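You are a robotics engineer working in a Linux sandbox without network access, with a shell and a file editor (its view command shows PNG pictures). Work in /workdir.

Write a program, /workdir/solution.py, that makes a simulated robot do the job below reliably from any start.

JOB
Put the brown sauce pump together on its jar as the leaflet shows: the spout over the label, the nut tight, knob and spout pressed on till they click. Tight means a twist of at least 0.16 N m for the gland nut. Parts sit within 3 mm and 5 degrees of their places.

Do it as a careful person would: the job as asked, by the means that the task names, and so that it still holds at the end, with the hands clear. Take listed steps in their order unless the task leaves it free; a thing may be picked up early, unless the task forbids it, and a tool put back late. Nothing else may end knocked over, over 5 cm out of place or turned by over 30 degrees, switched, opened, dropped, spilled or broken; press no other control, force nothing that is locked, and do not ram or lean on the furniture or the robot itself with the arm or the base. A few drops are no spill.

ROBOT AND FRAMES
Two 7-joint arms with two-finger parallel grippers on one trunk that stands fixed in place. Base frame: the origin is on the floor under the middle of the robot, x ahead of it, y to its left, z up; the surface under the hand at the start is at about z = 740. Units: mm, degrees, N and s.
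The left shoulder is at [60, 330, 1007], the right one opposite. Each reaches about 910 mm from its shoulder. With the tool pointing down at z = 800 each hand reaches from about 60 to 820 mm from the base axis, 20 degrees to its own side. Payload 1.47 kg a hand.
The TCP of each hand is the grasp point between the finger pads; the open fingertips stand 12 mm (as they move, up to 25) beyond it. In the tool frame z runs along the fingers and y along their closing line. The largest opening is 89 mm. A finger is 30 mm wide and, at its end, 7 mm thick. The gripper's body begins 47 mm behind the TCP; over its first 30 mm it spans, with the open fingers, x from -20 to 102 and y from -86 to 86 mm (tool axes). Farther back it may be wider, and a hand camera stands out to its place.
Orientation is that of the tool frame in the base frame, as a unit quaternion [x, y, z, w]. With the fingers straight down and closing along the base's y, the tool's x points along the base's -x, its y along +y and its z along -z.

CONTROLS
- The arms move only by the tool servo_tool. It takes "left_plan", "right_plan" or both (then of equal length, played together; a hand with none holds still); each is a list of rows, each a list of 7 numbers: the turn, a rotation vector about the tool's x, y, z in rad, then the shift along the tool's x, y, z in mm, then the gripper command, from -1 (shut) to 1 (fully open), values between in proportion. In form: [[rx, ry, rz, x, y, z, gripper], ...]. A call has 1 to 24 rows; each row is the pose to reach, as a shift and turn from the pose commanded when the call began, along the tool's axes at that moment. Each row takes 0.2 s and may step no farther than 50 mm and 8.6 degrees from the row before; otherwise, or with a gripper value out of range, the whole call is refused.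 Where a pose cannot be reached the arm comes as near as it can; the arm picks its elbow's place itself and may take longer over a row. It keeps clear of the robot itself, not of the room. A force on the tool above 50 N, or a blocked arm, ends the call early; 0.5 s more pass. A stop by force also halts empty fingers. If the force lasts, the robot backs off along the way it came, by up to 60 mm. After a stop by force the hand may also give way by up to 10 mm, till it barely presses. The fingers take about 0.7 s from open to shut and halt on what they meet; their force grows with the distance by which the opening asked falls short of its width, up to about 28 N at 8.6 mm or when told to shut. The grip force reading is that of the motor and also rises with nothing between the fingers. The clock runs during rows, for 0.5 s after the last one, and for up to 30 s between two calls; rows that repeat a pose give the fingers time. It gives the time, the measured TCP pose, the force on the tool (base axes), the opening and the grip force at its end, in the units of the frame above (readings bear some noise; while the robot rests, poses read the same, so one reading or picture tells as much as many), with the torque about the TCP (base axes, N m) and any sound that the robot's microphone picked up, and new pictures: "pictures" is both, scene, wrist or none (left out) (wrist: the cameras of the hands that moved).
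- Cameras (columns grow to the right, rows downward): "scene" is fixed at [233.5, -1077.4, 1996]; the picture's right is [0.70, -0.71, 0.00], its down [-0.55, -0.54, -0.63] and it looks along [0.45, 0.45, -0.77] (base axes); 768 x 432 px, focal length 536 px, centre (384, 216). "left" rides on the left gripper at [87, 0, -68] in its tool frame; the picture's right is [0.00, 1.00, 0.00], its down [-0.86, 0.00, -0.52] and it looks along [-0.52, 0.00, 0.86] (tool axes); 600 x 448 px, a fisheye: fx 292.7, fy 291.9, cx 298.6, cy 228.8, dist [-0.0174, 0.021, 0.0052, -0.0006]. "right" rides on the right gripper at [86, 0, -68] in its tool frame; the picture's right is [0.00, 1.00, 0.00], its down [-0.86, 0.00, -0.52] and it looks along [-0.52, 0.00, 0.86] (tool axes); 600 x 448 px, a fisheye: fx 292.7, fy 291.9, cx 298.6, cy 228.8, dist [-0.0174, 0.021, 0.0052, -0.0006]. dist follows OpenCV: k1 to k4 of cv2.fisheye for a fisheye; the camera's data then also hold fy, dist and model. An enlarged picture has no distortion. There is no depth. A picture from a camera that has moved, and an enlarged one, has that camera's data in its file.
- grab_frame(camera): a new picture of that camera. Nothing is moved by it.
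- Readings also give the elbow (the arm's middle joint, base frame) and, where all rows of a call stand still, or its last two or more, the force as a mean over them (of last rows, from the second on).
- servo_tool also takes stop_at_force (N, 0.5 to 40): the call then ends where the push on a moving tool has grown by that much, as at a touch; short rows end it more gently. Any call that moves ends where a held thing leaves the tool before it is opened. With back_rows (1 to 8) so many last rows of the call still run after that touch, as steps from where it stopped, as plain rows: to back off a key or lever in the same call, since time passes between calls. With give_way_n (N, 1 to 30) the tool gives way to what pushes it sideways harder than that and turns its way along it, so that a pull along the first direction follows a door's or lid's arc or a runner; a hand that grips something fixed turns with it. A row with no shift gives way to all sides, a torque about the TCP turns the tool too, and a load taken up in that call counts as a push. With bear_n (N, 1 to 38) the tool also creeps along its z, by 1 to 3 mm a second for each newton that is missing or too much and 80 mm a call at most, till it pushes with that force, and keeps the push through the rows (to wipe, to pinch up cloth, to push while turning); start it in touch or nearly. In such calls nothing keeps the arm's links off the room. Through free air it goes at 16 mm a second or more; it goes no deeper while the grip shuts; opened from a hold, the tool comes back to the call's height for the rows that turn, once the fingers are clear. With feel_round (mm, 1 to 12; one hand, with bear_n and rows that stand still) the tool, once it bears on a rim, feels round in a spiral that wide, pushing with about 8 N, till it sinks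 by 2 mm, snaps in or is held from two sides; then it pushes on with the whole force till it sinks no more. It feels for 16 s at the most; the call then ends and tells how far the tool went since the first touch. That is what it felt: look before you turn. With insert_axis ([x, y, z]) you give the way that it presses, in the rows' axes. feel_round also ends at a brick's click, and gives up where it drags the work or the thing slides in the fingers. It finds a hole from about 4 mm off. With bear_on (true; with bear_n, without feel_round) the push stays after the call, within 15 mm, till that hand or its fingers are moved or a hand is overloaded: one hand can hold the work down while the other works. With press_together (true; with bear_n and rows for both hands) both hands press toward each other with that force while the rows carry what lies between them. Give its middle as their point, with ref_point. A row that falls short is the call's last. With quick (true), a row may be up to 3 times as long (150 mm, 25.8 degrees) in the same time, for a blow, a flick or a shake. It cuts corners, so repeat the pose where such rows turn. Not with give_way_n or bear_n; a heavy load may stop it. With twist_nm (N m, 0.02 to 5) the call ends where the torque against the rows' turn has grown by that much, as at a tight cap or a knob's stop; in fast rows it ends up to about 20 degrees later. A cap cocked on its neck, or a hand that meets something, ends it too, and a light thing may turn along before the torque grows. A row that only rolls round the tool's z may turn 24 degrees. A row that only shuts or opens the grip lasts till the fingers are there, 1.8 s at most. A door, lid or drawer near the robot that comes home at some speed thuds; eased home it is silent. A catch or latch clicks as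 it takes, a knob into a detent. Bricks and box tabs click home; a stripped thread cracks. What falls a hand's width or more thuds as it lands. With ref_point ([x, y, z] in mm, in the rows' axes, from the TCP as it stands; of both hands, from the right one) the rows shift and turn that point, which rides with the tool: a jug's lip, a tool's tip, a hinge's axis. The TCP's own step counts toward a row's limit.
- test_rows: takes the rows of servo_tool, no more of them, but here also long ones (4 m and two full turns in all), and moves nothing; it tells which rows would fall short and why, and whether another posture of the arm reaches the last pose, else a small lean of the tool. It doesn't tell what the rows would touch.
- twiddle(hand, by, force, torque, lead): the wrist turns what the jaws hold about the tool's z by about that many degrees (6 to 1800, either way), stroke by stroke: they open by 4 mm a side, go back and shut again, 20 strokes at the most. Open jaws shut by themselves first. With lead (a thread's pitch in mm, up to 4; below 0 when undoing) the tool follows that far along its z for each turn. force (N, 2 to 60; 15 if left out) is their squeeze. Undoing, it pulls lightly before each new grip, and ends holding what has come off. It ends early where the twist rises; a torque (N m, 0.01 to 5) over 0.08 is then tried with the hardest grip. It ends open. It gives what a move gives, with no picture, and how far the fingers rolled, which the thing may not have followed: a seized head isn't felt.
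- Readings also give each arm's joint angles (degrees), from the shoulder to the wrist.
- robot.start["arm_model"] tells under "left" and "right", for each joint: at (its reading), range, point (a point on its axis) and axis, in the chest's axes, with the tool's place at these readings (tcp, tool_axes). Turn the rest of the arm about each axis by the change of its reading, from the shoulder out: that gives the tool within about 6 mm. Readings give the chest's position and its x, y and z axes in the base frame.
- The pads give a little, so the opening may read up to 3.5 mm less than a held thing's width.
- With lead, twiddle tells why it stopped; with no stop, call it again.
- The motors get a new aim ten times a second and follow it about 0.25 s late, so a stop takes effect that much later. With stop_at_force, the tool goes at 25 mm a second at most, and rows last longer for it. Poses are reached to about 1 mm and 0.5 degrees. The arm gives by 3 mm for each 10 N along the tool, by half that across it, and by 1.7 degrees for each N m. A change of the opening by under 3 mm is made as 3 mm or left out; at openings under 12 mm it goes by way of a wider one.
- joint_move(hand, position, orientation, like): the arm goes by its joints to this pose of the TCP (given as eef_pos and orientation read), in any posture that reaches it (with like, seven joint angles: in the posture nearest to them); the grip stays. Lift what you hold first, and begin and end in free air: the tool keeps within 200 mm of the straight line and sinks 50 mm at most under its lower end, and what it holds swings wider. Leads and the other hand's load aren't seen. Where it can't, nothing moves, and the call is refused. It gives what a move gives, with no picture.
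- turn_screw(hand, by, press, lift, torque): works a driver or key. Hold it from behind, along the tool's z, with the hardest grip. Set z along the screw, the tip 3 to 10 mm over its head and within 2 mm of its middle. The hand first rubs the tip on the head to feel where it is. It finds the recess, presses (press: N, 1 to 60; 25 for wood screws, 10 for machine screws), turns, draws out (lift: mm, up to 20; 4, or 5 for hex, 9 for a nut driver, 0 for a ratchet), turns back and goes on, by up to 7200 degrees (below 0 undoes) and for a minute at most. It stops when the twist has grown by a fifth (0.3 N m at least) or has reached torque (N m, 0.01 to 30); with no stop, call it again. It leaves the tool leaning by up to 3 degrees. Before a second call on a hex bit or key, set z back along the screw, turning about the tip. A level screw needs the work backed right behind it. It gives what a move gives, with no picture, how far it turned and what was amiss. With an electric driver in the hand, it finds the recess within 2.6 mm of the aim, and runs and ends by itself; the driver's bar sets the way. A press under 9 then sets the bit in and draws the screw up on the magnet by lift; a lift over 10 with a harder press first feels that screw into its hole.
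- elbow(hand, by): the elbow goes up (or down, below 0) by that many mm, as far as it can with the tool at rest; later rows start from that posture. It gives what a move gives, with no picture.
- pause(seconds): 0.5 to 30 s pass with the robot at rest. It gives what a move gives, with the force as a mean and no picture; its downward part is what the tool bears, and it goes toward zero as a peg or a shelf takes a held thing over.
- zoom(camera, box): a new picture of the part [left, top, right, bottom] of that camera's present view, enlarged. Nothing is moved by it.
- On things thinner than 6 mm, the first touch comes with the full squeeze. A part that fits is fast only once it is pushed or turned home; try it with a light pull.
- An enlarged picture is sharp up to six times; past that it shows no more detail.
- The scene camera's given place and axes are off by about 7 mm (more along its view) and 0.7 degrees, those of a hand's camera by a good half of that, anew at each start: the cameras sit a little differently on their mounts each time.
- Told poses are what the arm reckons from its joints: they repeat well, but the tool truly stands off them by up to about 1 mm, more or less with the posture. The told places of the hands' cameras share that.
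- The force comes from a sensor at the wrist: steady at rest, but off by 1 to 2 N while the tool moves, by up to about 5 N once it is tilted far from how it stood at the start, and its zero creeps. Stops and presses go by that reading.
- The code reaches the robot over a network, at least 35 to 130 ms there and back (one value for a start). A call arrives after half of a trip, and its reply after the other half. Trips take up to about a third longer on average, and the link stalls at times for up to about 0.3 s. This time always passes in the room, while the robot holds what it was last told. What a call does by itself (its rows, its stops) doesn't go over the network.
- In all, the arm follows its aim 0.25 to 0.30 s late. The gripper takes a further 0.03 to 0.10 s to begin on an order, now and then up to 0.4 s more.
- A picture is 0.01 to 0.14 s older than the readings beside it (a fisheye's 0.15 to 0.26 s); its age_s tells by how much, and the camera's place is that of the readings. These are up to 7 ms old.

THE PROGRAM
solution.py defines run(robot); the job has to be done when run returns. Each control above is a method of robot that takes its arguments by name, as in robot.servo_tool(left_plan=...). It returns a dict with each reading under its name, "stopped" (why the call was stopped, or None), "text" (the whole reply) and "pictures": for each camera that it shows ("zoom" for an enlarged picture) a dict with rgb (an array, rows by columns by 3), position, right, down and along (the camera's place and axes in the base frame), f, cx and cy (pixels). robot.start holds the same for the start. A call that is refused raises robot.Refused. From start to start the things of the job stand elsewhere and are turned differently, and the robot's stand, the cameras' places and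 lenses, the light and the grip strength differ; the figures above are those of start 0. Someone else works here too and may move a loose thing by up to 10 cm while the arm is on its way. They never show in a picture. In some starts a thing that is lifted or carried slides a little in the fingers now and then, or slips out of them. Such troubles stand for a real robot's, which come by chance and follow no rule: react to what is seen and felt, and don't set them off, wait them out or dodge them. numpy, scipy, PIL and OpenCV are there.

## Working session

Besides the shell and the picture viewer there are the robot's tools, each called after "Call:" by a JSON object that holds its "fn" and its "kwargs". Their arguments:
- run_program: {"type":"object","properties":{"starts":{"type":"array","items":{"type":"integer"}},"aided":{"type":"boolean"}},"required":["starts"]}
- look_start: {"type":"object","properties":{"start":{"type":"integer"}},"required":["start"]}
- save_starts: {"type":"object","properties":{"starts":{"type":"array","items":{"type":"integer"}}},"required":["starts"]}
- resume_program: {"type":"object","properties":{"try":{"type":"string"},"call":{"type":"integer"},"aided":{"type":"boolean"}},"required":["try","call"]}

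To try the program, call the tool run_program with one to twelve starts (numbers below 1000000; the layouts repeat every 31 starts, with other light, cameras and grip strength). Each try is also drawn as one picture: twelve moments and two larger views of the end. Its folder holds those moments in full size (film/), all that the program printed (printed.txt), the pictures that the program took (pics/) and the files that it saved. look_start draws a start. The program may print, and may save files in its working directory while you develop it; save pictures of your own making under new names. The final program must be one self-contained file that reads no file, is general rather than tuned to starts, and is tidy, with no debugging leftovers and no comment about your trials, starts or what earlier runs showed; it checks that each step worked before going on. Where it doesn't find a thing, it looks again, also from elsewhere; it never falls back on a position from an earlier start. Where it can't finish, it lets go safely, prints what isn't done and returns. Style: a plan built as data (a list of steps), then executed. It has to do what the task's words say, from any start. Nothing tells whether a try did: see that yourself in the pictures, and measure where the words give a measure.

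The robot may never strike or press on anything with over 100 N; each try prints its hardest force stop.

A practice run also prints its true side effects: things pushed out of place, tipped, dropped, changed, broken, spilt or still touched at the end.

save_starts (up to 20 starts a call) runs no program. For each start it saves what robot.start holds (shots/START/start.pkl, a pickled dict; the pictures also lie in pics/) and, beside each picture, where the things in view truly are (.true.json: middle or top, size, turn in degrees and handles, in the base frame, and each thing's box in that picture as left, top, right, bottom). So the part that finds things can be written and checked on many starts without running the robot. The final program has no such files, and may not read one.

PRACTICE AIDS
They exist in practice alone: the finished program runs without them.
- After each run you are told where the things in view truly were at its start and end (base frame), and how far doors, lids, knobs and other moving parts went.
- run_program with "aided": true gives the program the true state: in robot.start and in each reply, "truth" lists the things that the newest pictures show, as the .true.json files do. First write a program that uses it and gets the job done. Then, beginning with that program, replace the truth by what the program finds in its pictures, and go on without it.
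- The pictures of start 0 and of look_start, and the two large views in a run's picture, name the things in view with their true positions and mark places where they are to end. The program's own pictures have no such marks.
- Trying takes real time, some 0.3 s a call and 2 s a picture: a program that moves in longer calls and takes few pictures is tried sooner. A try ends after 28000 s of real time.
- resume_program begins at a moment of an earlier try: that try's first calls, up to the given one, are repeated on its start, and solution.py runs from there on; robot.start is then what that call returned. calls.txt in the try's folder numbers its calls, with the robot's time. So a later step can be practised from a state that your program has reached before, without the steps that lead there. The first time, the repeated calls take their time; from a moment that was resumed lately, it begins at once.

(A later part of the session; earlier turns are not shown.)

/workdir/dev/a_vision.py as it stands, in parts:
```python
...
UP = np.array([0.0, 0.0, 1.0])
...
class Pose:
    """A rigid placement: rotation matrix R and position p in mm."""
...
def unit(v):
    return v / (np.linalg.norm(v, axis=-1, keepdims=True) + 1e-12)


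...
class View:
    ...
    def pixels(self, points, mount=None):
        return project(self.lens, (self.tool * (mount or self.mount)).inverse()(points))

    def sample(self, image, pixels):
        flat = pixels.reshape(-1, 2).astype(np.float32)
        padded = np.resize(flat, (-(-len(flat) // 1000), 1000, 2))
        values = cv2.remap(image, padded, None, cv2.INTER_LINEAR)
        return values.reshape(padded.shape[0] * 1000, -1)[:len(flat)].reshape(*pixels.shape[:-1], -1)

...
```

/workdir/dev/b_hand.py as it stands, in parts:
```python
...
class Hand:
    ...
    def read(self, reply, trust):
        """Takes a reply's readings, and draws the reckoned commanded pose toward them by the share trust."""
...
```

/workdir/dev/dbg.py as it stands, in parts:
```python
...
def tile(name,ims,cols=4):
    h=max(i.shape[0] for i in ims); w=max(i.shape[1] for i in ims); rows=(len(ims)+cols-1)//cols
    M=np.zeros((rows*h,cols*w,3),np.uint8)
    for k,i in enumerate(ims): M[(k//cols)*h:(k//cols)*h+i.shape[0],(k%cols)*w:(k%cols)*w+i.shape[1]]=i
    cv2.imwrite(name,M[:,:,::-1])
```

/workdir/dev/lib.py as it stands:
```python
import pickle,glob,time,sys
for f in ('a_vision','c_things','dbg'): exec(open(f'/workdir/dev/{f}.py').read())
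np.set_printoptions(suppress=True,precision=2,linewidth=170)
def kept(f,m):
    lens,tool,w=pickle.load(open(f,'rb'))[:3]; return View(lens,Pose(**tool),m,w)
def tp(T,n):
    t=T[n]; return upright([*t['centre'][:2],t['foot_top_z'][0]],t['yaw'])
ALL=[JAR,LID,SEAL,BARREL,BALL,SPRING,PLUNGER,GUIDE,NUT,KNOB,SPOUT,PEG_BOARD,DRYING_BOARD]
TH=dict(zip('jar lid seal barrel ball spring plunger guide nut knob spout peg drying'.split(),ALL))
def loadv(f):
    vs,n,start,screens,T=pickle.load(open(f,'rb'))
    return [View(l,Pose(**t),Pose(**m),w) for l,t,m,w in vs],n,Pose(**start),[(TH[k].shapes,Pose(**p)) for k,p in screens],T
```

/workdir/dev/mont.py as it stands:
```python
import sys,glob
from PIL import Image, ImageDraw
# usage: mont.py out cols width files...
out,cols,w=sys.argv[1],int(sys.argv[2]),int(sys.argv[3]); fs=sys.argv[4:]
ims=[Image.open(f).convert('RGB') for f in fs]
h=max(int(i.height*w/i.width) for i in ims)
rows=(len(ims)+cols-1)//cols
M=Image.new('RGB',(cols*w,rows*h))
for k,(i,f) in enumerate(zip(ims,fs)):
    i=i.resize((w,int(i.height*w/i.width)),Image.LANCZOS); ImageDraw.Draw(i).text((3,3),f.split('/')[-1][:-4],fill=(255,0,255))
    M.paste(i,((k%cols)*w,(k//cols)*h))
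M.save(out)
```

```bash
cd /workdir/runs/024_start0; cut -c1-200 log.txt | grep -v "open_to [1-9]" | sed 's/TRUE.*//' 
```

```text
[182 #0] == put the seal in the neck
[190 #4]    v1 recognise seal sup 1.00 n 195 p [467. -86. 760.] yaw -75.0 d [ 0.  -0.1  0. ] [0. 0. 0.] 
[190 #4]    v1 recognise seal sup 0.42 n 196 p [466.7 -84.4 760. ] yaw -75.0 d [ 0.7 -1.5  0. ] [0. 0. 0.] 
[198 #11]    open_to 0 -> w 16.8 sq 27.9 p [467.5 -86.1 792.8] F [0.4 0.4 2.4]
[198 #11]    close_on right seal w 16.8 yaw -20 lean 0 reach 246 err [ 0.5 -0.1  1.3] F [0.4 0.4 2.4]
[203 #15]    v2 recognise lid sup 0.78 n 467 p [395.9  34.4 827.7] yaw -90.0 d [ 0.6 -0.1  0.8] [0.  0.  0.6] 
[203 #15]    v2 recognise lid sup 0.30 n 473 p [396.3  37.1 826.1] yaw -86.6 d [-0.4 -1.9 -0.8] [ 0.  0. -2.] 
[204 #17]    v3 see_host lid sup 0.86 n 226 p [395.7  34.3 827.7] yaw -90.0 d [-0.2 -0.1  0. ] [0. 0. 0.] 
[213 #26]    enter probe [0. 0. 0.] mouth [417.7  34.4 855.7] foot [417.6  34.7 849.8] F [0.  0.4 0.2]
[214 #27]    let_go foot [417.7  34.7 850. ] F [ 0.2  0.4 -0.1]
[219 #32]    v4 confirm seal sup 0.98 n 194 p [417.3  34.6 847.9] yaw -90.0 d [-0.4  0.3 -0.1] [0. 0. 0.] 
[219 #33] == hang the barrel in the seal
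[226 #37]    v5 recognise barrel sup 0.81 n 337 p [448.1 404.5 740. ] yaw -0.0 d [ 0.1 -0.2  0. ] [0. 0. 0.] 
[226 #37]    v5 recognise barrel sup 0.29 n 335 p [444.9 403.8 740. ] yaw -0.0 d [-0.1  0.1  0. ] [0. 0. 0.] 
[231 #41]    open_to 0 -> w 25.6 sq 28.4 p [447.8 404.6 870.3] F [-0.2  0.2  0.3]
[231 #41]    close_on left barrel w 25.6 yaw 20 lean 0 reach 316 err [-0.3  0.1  0.1] F [-0.2  0.2  0.3]
[238 #45]    v6 see_held barrel sup 0.82 n 301 p [ -0.   -0.2 130.3] yaw 20.1 d [0.2 0.2 0. ] [-0.  -0.2 -0. ] 
[238 #45]    v6 see_held barrel sup 0.84 n 302 p [ -0.2  -0.2 130.7] yaw 20.1 d [0.  0.2 0.4] [-0. -0. -0.] 
[238 #45]    v6 see_held barrel sup 0.84 n 302 p [ -0.2  -0.2 130.8] yaw 20.1 d [ 0.   0.2 -3.5] [-0. -0. -0.] 
[238 #45]    v6 see_held barrel sup 0.46 n 320 p [ -2.4  -0.2 136.2] yaw 20.1 d [-2.2  0.2 -2.1] [ 0.  -2.3 -0. ] 
[239 #47]    v7 recognise lid sup 0.86 n 332 p [396.9  34.1 827. ] yaw -90.5 d [-0.3 -0.3 -0.7] [ 0.   0.  -0.5] 
[239 #47]    v7 recognise lid sup 0.34 n 402 p [396.5  31.  828.7] yaw -94.9 d [0.8 1.1 1. ] [0.  0.  1.1] 
[240 #49]    v8 see_host seal sup 0.97 n 152 p [418.9  34.4 847.2] yaw -90.5 d [0.4 0.2 0. ] [0. 0. 0.] 
[245 #52]    enter probe [0. 0. 0.] mouth [418.9  34.4 857.7] foot [419.1  35.  850.8] F [-0.1  0.2 -1.4]
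[253 #54]      . touch [419.0, 34.6, 888.5] F [-0.1, -0.4, 0.1] 
[253 #54]    let_go foot [418.6  34.  758.2] F [-0.1 -0.4  0.1]
[258 #59]    v9 confirm barrel sup 0.76 n 241 p [419.2  34.4 757.7] yaw -90.5 d [0.4 0.6 0. ] [0. 0. 0.] 
[258 #60]   WORLD barrel [448.0, 404.0] z[740.0, 855.0] yaw 165.0 tilt 0 -> [419.0, 35.0] z[758.0, 873.0] yaw 164.0 tilt 0
[258 #60] == drop the ball in the barrel
[262 #63]    v10 recognise ball sup 0.78 n 32 p [510.1 346.  767. ] yaw -93.0 d [-0.   0.2  0. ] [0. 0. 0.] 
[262 #63]    v10 recognise ball sup 0.66 n 32 p [512.7 344.2 767. ] yaw -93.0 d [-0.5 -0.6  0. ] [0. 0. 0.] 
[273 #73]    open_to 0 -> w 14.0 sq 27.6 p [509.8 346.4 795.9] F [-0.2  0.8  0. ]
[273 #73]    close_on left ball w 14.0 yaw 20 lean 0 reach 270 err [-0.3  0.4 -0.1] F [-0.2  0.8  0. ]
[278 #77]    v11 see_held ball sup 0.92 n 26 p [-1.4 -0.3 28.9] yaw 112.9 d [-1.3  0.4  0. ] [ 0. -0.  0.] 
[280 #79]    v12 recognise lid sup 0.83 n 340 p [397.2  34.1 827.3] yaw -90.6 d [0.3 0.  0.3] [ 0.   0.  -0.1] 
[280 #79]    v12 recognise lid sup 0.30 n 389 p [396.6  29.1 827.6] yaw -97.6 d [-0.3  1.   0.6] [0.  0.  0.9] 
[281 #81]    v13 see_host barrel sup 0.83 n 223 p [418.9  34.1 758. ] yaw -90.6 d [-0.7 -0.4  0. ] [0. 0. 0.] 
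[286 #85]    enter probe [0. 0. 0.] mouth [418.9  34.1 873. ] foot [419.5  34.  870.2] F [-0.3  0.4  0. ]
[287 #86]    let_go foot [419.5  34.  870.3] F [0.1 0.5 0. ]
[288 #87]      . servo_tool {} p [418.0, 33.6, 899.2] F [-0.1, 0.3, 0.0] Tz 0.0 w 30.4 |  ['heard: thud']
[289 #89]   WORLD ball [511.0, 345.0] z[767.0, 781.0] yaw -92.0 tilt 0 -> [419.0, 35.0] z[760.0, 779.0] yaw -57.0 tilt 24
[289 #89] == put the spring in the barrel
[296 #93]    v14 recognise spring sup 0.87 n 163 p [ 595.  -183.3  760. ] yaw -75.0 d [ 1.1 -0.5  0. ] [-0.6 -1.4  0. ] 
[296 #93]    v14 recognise spring sup 0.64 n 163 p [ 592.6 -182.1  760. ] yaw -75.0 d [ 1.7 -0.3  0. ] [-0.6 -1.5 -0. ] 
[307 #103]    open_to 0 -> w 18.4 sq 28.2 p [ 593.2 -182.2  827. ] F [0.3 0.3 0. ]
[307 #103]    close_on right spring w 18.4 yaw -20 lean 2 reach 170 err [-0.1  0.5  0.5] F [0.3 0.3 0. ]
[312 #107]    v15 see_held spring sup 0.76 n 161 p [-0.8 -0.3 67. ] yaw 55.0 d [-0.6 -0.1  0. ] [ 0.  -0.6 -0. ] 
[312 #107]    v15 see_held spring sup 0.80 n 149 p [-1.7 -0.3 68.4] yaw 55.0 d [-1.4 -0.1  1.4] [ 0. -0. -0.] 
[312 #107]    v15 see_held spring sup 0.79 n 155 p [-2.5 -0.3 68.8] yaw 54.9 d [-2.3 -0.1 -2.3] [-0.  -3.1 -0. ] 
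[312 #107]    v15 see_held spring sup 0.63 n 161 p [-2.2 -0.2 74.3] yaw 54.9 d [-2.  -0.  -0.8] [ 0.  -2.5 -0. ] 
[314 #109]    v16 recognise lid sup 0.78 n 343 p [396.   34.4 827.6] yaw -90.0 d [0.3 0.3 0.3] [0.  0.  0.6] 
[314 #109]    v16 recognise lid sup 0.30 n 396 p [395.4  39.2 828.4] yaw -83.4 d [-0.3 -1.   1.1] [ 0.   0.  -0.8] 
[315 #111]    v17 see_host barrel sup 0.88 n 237 p [417.7  34.8 758.3] yaw -90.0 d [0.1 0.1 0. ] [0. 0. 0.] 
[324 #120]      . touch [417.6, 35.0, 939.7] F [-0.1, 0.1, -0.2] 
[327 #123]      . touch [417.2, 36.0, 939.5] F [-0.4, 0.6, -0.3] 
[336 #132]      . touch [418.5, 35.3, 939.7] F [-0.1, 0.6, 0.0] 
[344 #141]      . touch [417.2, 35.1, 939.7] F [0.3, 0.7, -0.3] 
[348 #145]      . touch [417.0, 35.6, 939.6] F [0.2, 0.2, -0.3] 
[355 #152]      . touch [417.6, 35.0, 939.4] F [-0.2, -0.2, 0.5] 
[363 #161]      . touch [418.3, 35.8, 939.9] F [-0.3, 0.4, 0.3] 
[370 #168]      . touch [416.4, 35.9, 939.7] F [-0.2, 0.1, 0.5] 
[373 #171]      . touch [418.7, 34.8, 939.5] F [-0.4, 0.1, 0.1] 
[376 #174]      . touch [416.5, 35.2, 939.6] F [0.0, 0.5, 0.2] 
[382 #180]      . touch [417.6, 35.9, 939.8] F [0.8, 0.2, 0.1] 
[391 #189]      . touch [418.3, 34.6, 939.6] F [-0.2, 0.3, 0.2] 
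[396 #194]      . touch [419.0, 35.4, 939.7] F [0.0, 0.3, 0.8] 
[399 #197]      . touch [417.6, 34.5, 939.5] F [0.1, 0.2, 0.2] 
[403 #200]      . touch [418.1, 36.7, 940.0] F [-0.2, 0.1, 0.2] 
[406 #203]      . touch [416.7, 35.6, 939.7] F [0.4, 0.3, 0.5] 
[415 #212]      . touch [416.2, 36.7, 939.8] F [0.2, 0.5, 0.5] 
[422 #219]    enter probe [ 1.2 -1.   0. ] mouth [417.7  34.8 873.3] foot [419.1  34.4 866. ] F [-0.2  0.4 -0.3]
[425 #220]    let_go foot [418.8  34.6 835.3] F [-0.2  0.2 -0.2]
[427 #223]   WORLD spring [594.0, -183.0] z[760.0, 820.0] yaw -76.0 tilt 0 -> [419.0, 35.0] z[764.0, 824.0] yaw -79.0 tilt 0
[427 #223] == stand the plunger on the spring
[431 #226]    v18 recognise plunger sup 0.80 n 205 p [ 681.7 -161.6  746. ] yaw -75.0 d [-0.2 -0.1  0. ] [-0.2 -0.4 -0. ] 
[431 #226]    v18 recognise plunger sup 0.71 n 205 p [ 684.3 -162.7  746. ] yaw -75.0 d [-0.5 -0.2  0. ] [-0.8 -2.   0. ] 
[441 #234]    open_to 0 -> w 10.0 sq 28.1 p [ 680.9 -161.7  849.7] F [0.  0.1 0.1]
[441 #234]    close_on right plunger w 10.0 yaw -20 lean 0 reach 73 err [ 0.  -0.4  0.3] F [0.  0.1 0.1]
[447 #238]    v19 see_held plunger sup 0.83 n 176 p [  1.    0.3 103.7] yaw 55.2 d [ 0.8 -0.2  0. ] [0.  0.3 0. ] 
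[447 #238]    v19 see_held plunger sup 0.84 n 176 p [  0.8   0.3 104.1] yaw 55.2 d [ 0.7 -0.2  0.4] [0.  0.4 0. ] 
[447 #238]    v19 see_held plunger sup 0.82 n 176 p [  0.6   0.3 104.4] yaw 55.2 d [ 0.4 -0.2 -3.3] [0. 0. 0.] 
[447 #238]    v19 see_held plunger sup 0.58 n 173 p [  1.8   0.3 113.4] yaw 55.2 d [ 1.6 -0.2  1.7] [-0.   1.5 -0. ] 
[448 #240]    v20 recognise lid sup 0.83 n 337 p [396.2  34.3 827.5] yaw -90.1 d [ 0.2 -0.1 -0. ] [ 0.   0.  -0.1] 
[448 #240]    v20 recognise lid sup 0.33 n 375 p [395.6  38.6 828.5] yaw -84.0 d [-0.3 -1.8  0.9] [ 0.   0.  -2.1] 
[450 #242]    v21 see_host barrel sup 0.87 n 262 p [418.   34.7 758.3] yaw -90.1 d [0.1 0.1 0. ] [0. 0. 0.] 
[459 #251]    enter probe [0. 0. 0.] mouth [418.   34.7 873.3] foot [418.3  34.9 866.3] F [-0.3  0.3 -0.4]
[463 #252]    let_go foot [418.   34.8 824.1] F [0.  0.3 1.8]
[467 #257]    v22 confirm plunger sup 0.89 n 123 p [418.   34.5 824.6] yaw -90.1 d [-0.1 -0.2 -0. ] [-0.2 -0.3  0. ] 
[467 #258]   WORLD plunger [682.0, -162.0] z[746.0, 845.0] yaw -76.0 tilt 0 -> [419.0, 35.0] z[824.0, 923.0] yaw -76.0 tilt 0
[467 #258] == slide the guide down the rod
[472 #261]    v23 recognise guide sup 0.99 n 118 p [ 484.  -153.6  760. ] yaw -75.0 d [0.1 0.3 0. ] [0. 0. 0.] 
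[472 #261]    v23 recognise guide sup 0.43 n 118 p [ 486.5 -154.6  760. ] yaw -75.0 d [-0.4  0.3  0. ] [0. 0. 0.] 
[478 #265]    open_to 0 -> w 25.2 sq 28.4 p [ 483.8 -153.8  793.8] F [-0.5 -0.1  0.1]
[478 #265]    close_on right rod guide w 25.2 yaw -20 lean 0 reach 261 err [-0.2 -0.2  0.4] F [-0.5 -0.1  0.1]
[484 #269]    v24 see_held guide sup 0.92 n 115 p [-0.3  0.1 33.8] yaw 55.0 d [-0.2 -0.2  0. ] [-0.  0.  0.] 
[485 #271]    v25 recognise lid sup 0.82 n 346 p [396.3  34.5 827.4] yaw -90.0 d [ 0.1  0.1 -0.2] [0. 0. 0.] 
[485 #271]    v25 recognise lid sup 0.29 n 386 p [395.7  39.1 828.9] yaw -83.6 d [-0.5 -1.3  1.4] [ 0.   0.  -1.5] 
[486 #273]    v26 see_host plunger sup 0.85 n 114 p [418.2  34.6 824.4] yaw -90.0 d [ 0.1 -0.1  0. ] [ 0.  -0.2 -0. ] 
[488 #275]    v27 see_host barrel sup 0.94 n 223 p [418.1  34.7 758.1] yaw -90.0 d [-0.  -0.1  0. ] [0. 0. 0.] 
[495 #281]    enter probe [0. 0. 0.] mouth [417.2  34.9 923.1] foot [417.5  34.8 916.3] F [-0.2  0.7  0. ]
[506 #290]    enter probe [0. 0. 0.] mouth [418.1  34.7 873.1] foot [418.2  34.5 866.1] F [ 0.1  0.8 -0.1]
[506 #291]    let_go foot [418.3  34.7 865.8] F [0.2 0.6 1.8]
[511 #296]    v28 confirm guide sup 0.97 n 95 p [418.   34.7 865.9] yaw -90.0 d [-0.1 -0.  -0. ] [0. 0. 0.] 
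[511 #297]   WORLD guide [484.0, -154.0] z[760.0, 776.0] yaw -76.0 tilt 0 -> [418.0, 35.0] z[866.0, 882.0] yaw -77.0 tilt 0
[511 #297] == set the nut on the neck
[515 #300]    v29 recognise nut sup 0.91 n 298 p [544.6 -87.7 760. ] yaw -75.0 d [0.  0.1 0. ] [0. 0. 0.] 
[515 #300]    v29 recognise nut sup 0.48 n 297 p [543.1 -86.8 760. ] yaw -75.0 d [1.6 0.1 0. ] [0. 0. 0.] 
[525 #307]    open_to 0 -> w 49.6 sq 28.1 p [544.1 -87.6 807.4] F [-0.3  0.7 -0.2]
[525 #307]    close_on right gland nut w 49.6 yaw -20 lean 0 reach 177 err [-0.5  0.1  0.2] F [-0.3  0.7 -0.2]
[530 #311]    v30 see_held nut sup 0.89 n 278 p [-0.2  0.  47.4] yaw 54.9 d [ 0.5 -0.  -0. ] [ 0. -0.  0.] 
[531 #313]    v31 recognise lid sup 0.81 n 353 p [396.   34.6 827.3] yaw -90.3 d [-0.2  0.2 -0.1] [ 0.   0.  -0.2] 
[531 #313]    v31 recognise lid sup 0.24 n 382 p [396.6  38.8 826.4] yaw -84.4 d [ 0.4 -1.7 -0.9] [ 0.   0.  -2.4] 
[533 #315]    v32 see_host plunger sup 0.83 n 88 p [417.9  34.7 824.3] yaw -90.3 d [-0. -0.  0.] [0.4 1.3 0. ] 
[537 #318]    enter probe [0. 0. 0.] mouth [418.8  34.4 887. ] foot [419.   34.1 879.4] F [-0.3  0.8 -0.3]
[540 #319]      . touch [418.4, 34.9, 900.1] F [0.3, 1.0, -0.2] 
[540 #319]    let_go foot [418.5  34.9 852.7] F [ 0.3  1.  -0.2]
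[545 #324]    v33 confirm nut sup 0.85 n 263 p [418.2  34.9 853.2] yaw -90.3 d [ 0.2  0.4 -0. ] [0. 0. 0.] 
[545 #325]   WORLD nut [545.0, -87.0] z[760.0, 800.0] yaw -76.0 tilt 0 -> [419.0, 35.0] z[853.0, 893.0] yaw -76.0 tilt 0
[545 #325] == tighten the nut
[548 #328]    v34 recognise lid sup 0.80 n 265 p [396.4  34.8 827.6] yaw -89.7 d [0.3 0.2 0.3] [0.  0.  0.5] 
[548 #328]    v34 recognise lid sup 0.39 n 276 p [396.   38.7 826.6] yaw -84.5 d [-0.1 -1.9 -0.7] [ 0.   0.  -2.2] 
[625 #332]      . twiddle {'hand': 'right', 'by': 1800, 'lead': 2, 'torque': 0.12} p [417.3, 35.0, 896.1] F [0.1, 0.2, -0.4] Tz 0.02 w 73.6 | the twist at the wrist rose to the torque asked for ['fing
[630 #334]    open_to 0 -> w 48.8 sq 28.0 p [416.9  35.  896.2] F [ 0.3  0.3 -0.1]
[632 #335]      . servo_tool {'bear_n': 12, 'twist_nm': 0.3} p [417.4, 35.5, 896.1] F [0.8, -1.2, 0.4] Tz 0.0 w 48.8 | stopped in row 4 (right hand): the torque grew by the amount asked; the commanded
[636 #339]   WORLD nut [419.0, 35.0] z[853.0, 893.0] yaw -76.0 tilt 0 -> [418.0, 35.0] z[847.0, 887.0] yaw -70.0 tilt 0
[636 #339] == press the knob on
[640 #342]    v35 recognise knob sup 0.97 n 89 p [ 505.  -218.7  760. ] yaw -75.0 d [-0.5  0.3  0. ] [0. 0. 0.] 
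[640 #342]    v35 recognise knob sup 0.51 n 89 p [ 509.4 -219.9  760. ] yaw -75.0 d [0.9 0.1 0. ] [0. 0. 0.] 
[647 #346]    open_to 0 -> w 38.0 sq 27.6 p [ 505.  -218.7  797.5] F [-0.1  0.4 -0.2]
[647 #346]    close_on right knob w 38.0 yaw -20 lean 0 reach 261 err [-0.  -0.  -0.1] F [-0.1  0.4 -0.2]
[653 #350]    v36 see_held knob sup 0.77 n 102 p [-0.2  0.  37.5] yaw 54.9 d [-0.  0.  0.] [-0. -0. -0.] 
[653 #350]    v36 see_held knob sup 0.95 n 100 p [-0.4  0.  38.2] yaw 54.8 d [-0.2  0.   0.7] [0.  1.8 0. ] 
[653 #350]    v36 see_held knob sup 0.95 n 100 p [-0.4  0.  38.2] yaw 54.8 d [-0.2  0.  -3.3] [ 0.   1.8 -0. ] 
[653 #350]    v36 see_held knob sup 0.49 n 97 p [-2.4  0.4 42.6] yaw 54.8 d [-2.2  0.4 -2.9] [ 0.  -2.3 -0. ] 
[654 #352]    v37 recognise lid sup 0.77 n 260 p [396.1  34.9 827.7] yaw -89.3 d [-0.3  0.1  0.1] [0.  0.  0.4] 
[654 #352]    v37 recognise lid sup 0.37 n 269 p [395.6  31.4 827.9] yaw -94.7 d [0.7 1.  0.4] [0.  0.  1.1] 
[656 #354]    v38 see_host plunger sup 0.81 n 73 p [417.9  35.1 824.7] yaw -89.3 d [-0.1 -0.2  0. ] [-0.5 -1.6  0. ] 
[665 #363]      . touch [414.5, 36.1, 960.2] F [-0.2, 0.8, 0.4] 
[672 #370]      . touch [414.2, 36.3, 960.3] F [0.1, 0.4, 0.6] 
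[681 #379]    enter probe [ 0.6 -0.2  0. ] mouth [416.5  35.6 923.4] foot [417.2  35.4 915.5] F [ 0.1  0.4 -0.5]
[688 #386]      . servo_tool {} p [416.4, 37.0, 948.2] F [1.5, -1.9, 16.3] Tz 0.02 w 38.0 |  ['heard: snap']
[688 #386]    press_home True F [ 1.5 -1.9 16.3] foot [418.1  36.7 910. ]
[688 #386]    let_go foot [418.1  36.7 910. ] F [ 1.5 -1.9 16.3]
[693 #391]    v39 confirm knob sup 0.97 n 88 p [418.6  35.5 911.7] yaw -89.3 d [ 1.9 -0.1 -0. ] [0. 0. 0.] 
[693 #392]   WORLD knob [505.0, -219.0] z[760.0, 788.0] yaw -76.0 tilt 0 -> [418.0, 36.0] z[911.0, 939.0] yaw -76.0 tilt 0
[693 #392] == press the spout in
[700 #395]    v40 recognise spout sup 0.93 n 209 p [666.3 -52.3 751.5] yaw -75.9 d [-0.2 -0.4  0. ] [ 0.1 -0.7 -0.9] 
[700 #395]    v40 recognise spout sup 0.63 n 205 p [673.5 -51.8 751.5] yaw -76.0 d [1.  0.1 0. ] [-0.8 -1.2  0.8] 
[708 #399]    open_to 0 -> w 10.0 sq 28.1 p [650.3 -56.4 829. ] F [ 0.7 -0.7 -0.2]
[708 #399]    close_on right spout w 10.0 yaw -166 lean 10 reach 107 err [-0.2 -0.2 -0.2] F [ 0.7 -0.7 -0.2]
[714 #403]    v41 see_held spout sup 0.83 n 100 p [ 2.2 -0.5 79.2] yaw -90.0 d [-1.1 -0.2  0.1] [ 0.  -1.5 -0.1] 
[714 #403]    v41 see_held spout sup 0.89 n 100 p [ 1.7 -0.5 79.9] yaw -90.2 d [-1.6 -0.2  0.7] [ 0.  -1.7 -0.3] 
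[714 #403]    v41 see_held spout sup 0.90 n 100 p [ 1.4 -0.5 80.3] yaw -90.2 d [-1.8 -0.2 -2.8] [ 0.  -1.6 -0.3] 
[714 #403]    v41 see_held spout sup 0.38 n 114 p [ 3.7 -0.4 86.8] yaw -90.2 d [ 0.4 -0.1 -0.4] [ 0.   0.8 -0.3] 
[716 #405]    v42 recognise lid sup 0.73 n 272 p [396.6  34.9 827.8] yaw -89.3 d [0.5 0.  0.1] [ 0.  0. -0.] 
[716 #405]    v42 recognise lid sup 0.74 n 272 p [396.6  34.9 827.8] yaw -89.3 d [-1.   4.5  0.1] [0. 0. 6.] 
[717 #407]    v43 see_host lid sup 0.84 n 148 p [396.7  34.9 827.8] yaw -89.3 d [0. 0. 0.] [0. 0. 0.] 
[724 #413]    enter probe [0. 0. 0.] mouth [356.7  34.5 851.6] foot [356.3  34.2 844.8] F [-0.1  0.4 -0.7]
[726 #414]      . touch [351.9, 34.0, 920.2] F [-0.1, 0.6, 0.0] 
[731 #419]      . servo_tool {} p [352.2, 35.2, 918.6] F [-3.0, -5.2, 14.7] Tz 0.0 w 10.0 |  ['heard: snap']
[731 #419]    press_home True F [-3.  -5.2 14.7] foot [356.6  35.7 839.4]
[731 #419]    let_go foot [356.6  35.7 839.4] F [-3.  -5.2 14.7]
[736 #424]    v44 confirm spout sup 0.86 n 192 p [357.4  34.9 841.2] yaw -89.7 d [ 0.8  0.4 -0. ] [ 0.2 -1.3 -0.4] 
[736 #425]   WORLD spout [630.0, -61.0] z[739.0, 829.0] yaw -76.0 tilt 9 -> [324.0, 35.0] z[839.0, 917.0] yaw -90.0 tilt 0
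[736 #425] == take the hands away
[742 #427] END
```

View /workdir/runs/024_start0/film.png

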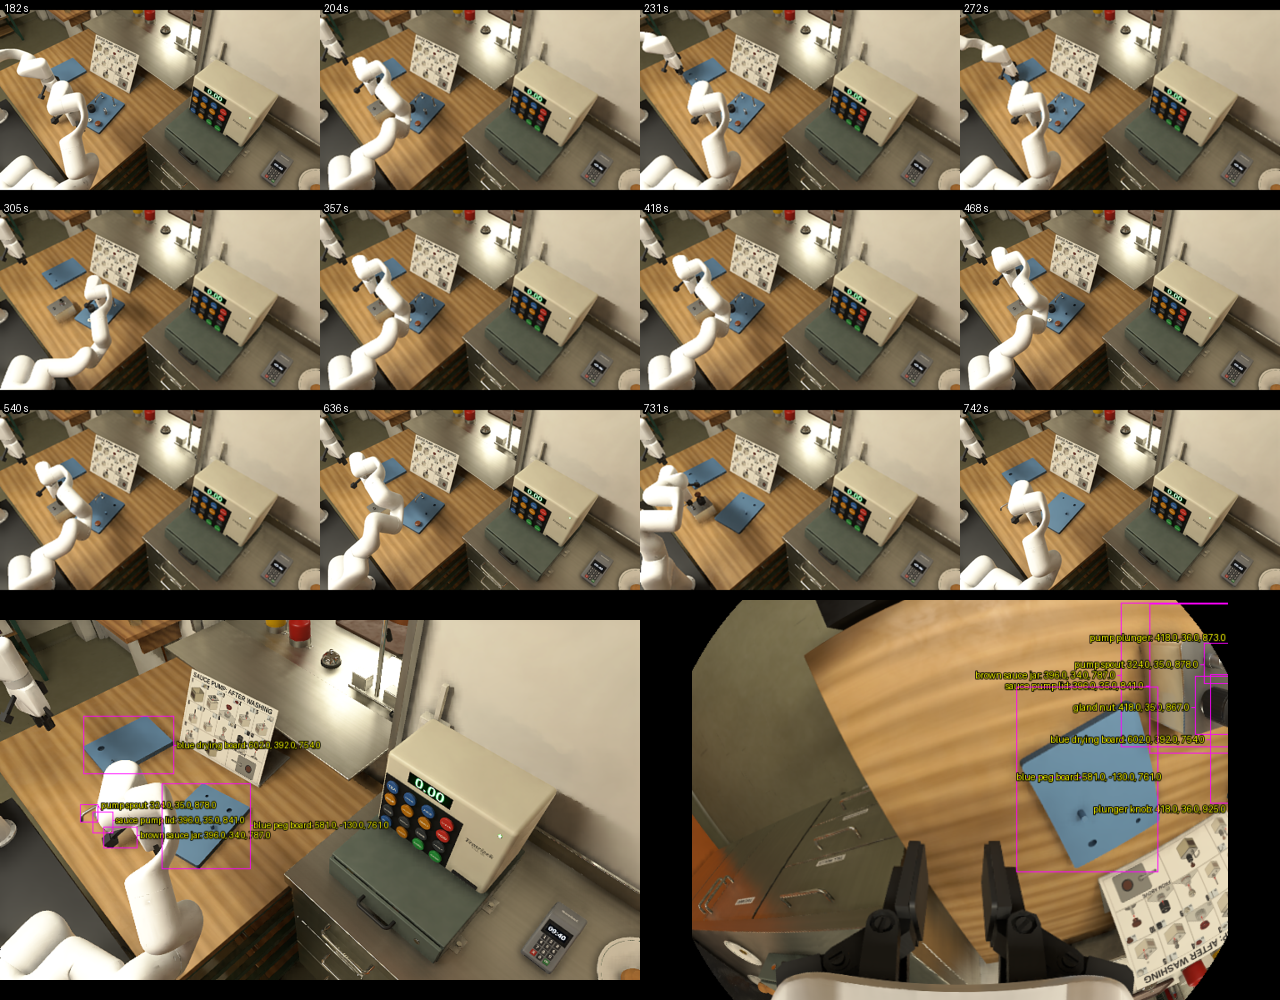

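```bash
cd /workdir/runs/024_start0; python3 ../../dev/mont.py /tmp/m.png 3 500 v014*.jpg v015*.jpg v026*.jpg v032*.jpg v038*.jpg v041*.jpg v010*.jpg v011*.jpg v044*.jpg
```

```text
(no output)
```

View /tmp/m.png

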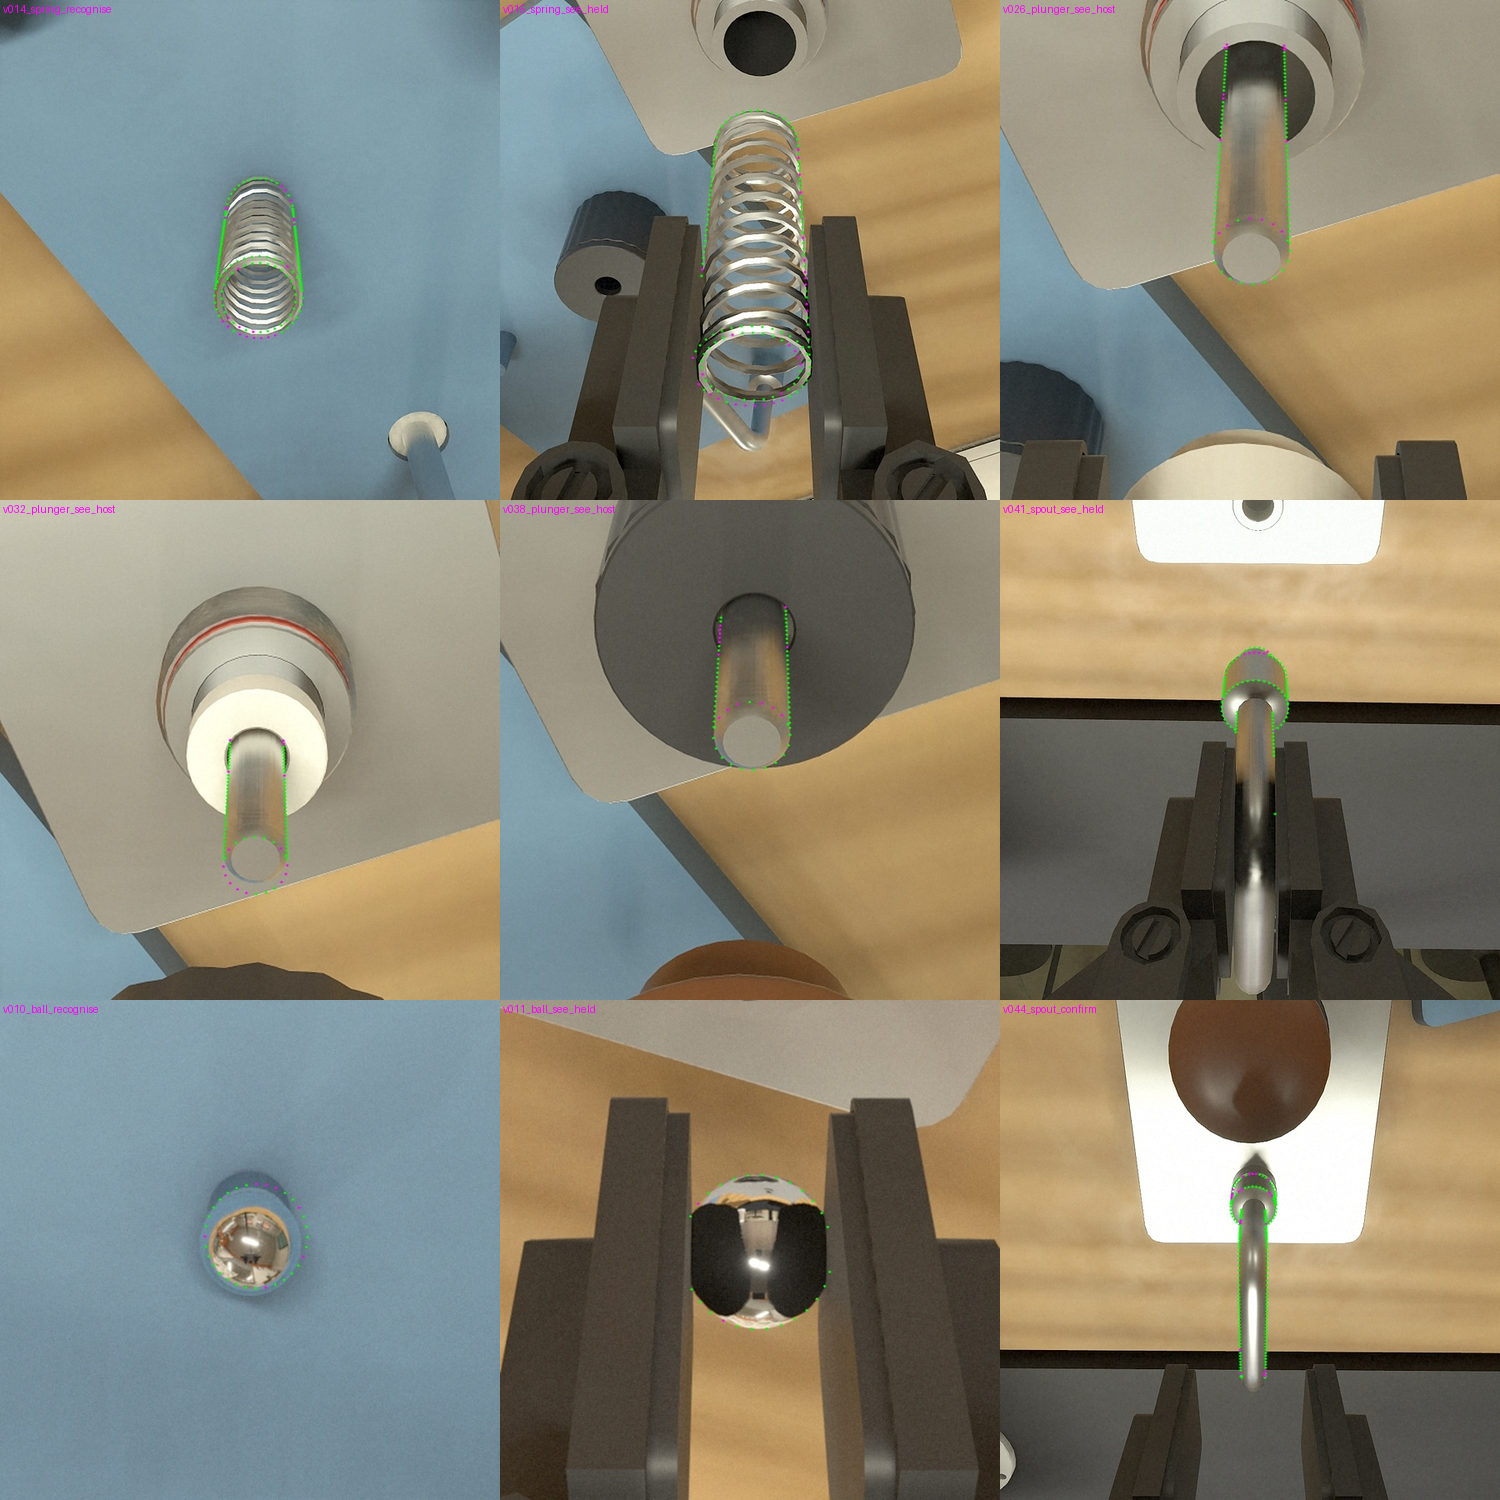

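```bash
cd /workdir; cat > dev/t7.py <<'EOF'
exec(open('/workdir/dev/lib.py').read())
D='/workdir/runs/024_start0/'
def prof(v,P,z,rs,az):
    pts=P(np.stack([np.outer(np.cos(az),rs),np.outer(np.sin(az),rs),np.full((len(az),len(rs)),z)],-1)); return v.sample(v.rgb.astype(np.float32),v.pixels(pts))
ims=[]
for f,z in (('v026_plunger_see_host',98.7),('v032_plunger_see_host',98.7),('v038_plunger_see_host',98.7),('v022_plunger_confirm',98.7),('v019_plunger_see_held',98.7),('v018_plunger_recognise',98.7),('v015_spring_see_held',0),('v015_spring_see_held',60),('v014_spring_recognise',30)):
    (v,),n,st,sc,T=loadv(D+f+'.pkl'); 
    if 'held' in f: v.tool=Pose()
    c=v.pixels(st([0,0,z])); s=np.linalg.norm(v.pixels(st([0,0,z])+unit(np.cross(st([0,0,z])-v.eye,UP)))-c); h=(9 if n=='plunger' else 13 if z!=30 else 26)*s; k=480/(2*h)
    im=cv2.warpAffine(v.rgb,np.array([[k,0,240-c[0]*k],[0,k,240-c[1]*k]]),(480,480),flags=cv2.INTER_CUBIC)
    a=np.radians(np.arange(0,360,15))
    for r,zz,col in ((3.9,98.7,(0,255,0)),(5,97.2,(255,0,0))) if n=='plunger' else ((9,0,(0,255,0)),(9,60,(0,255,0))):
        for q in (v.pixels(st(np.stack([r*np.cos(a),r*np.sin(a),zz+0*a],1)))-c)*k+240: cv2.circle(im,(int(q[0]*16),int(q[1]*16)),24,col,-1,cv2.LINE_AA,4)
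    ims.append(im)
tile('/tmp/m.png',ims,3)
EOF
python3 dev/t7.py
```

```text
(no output)
```

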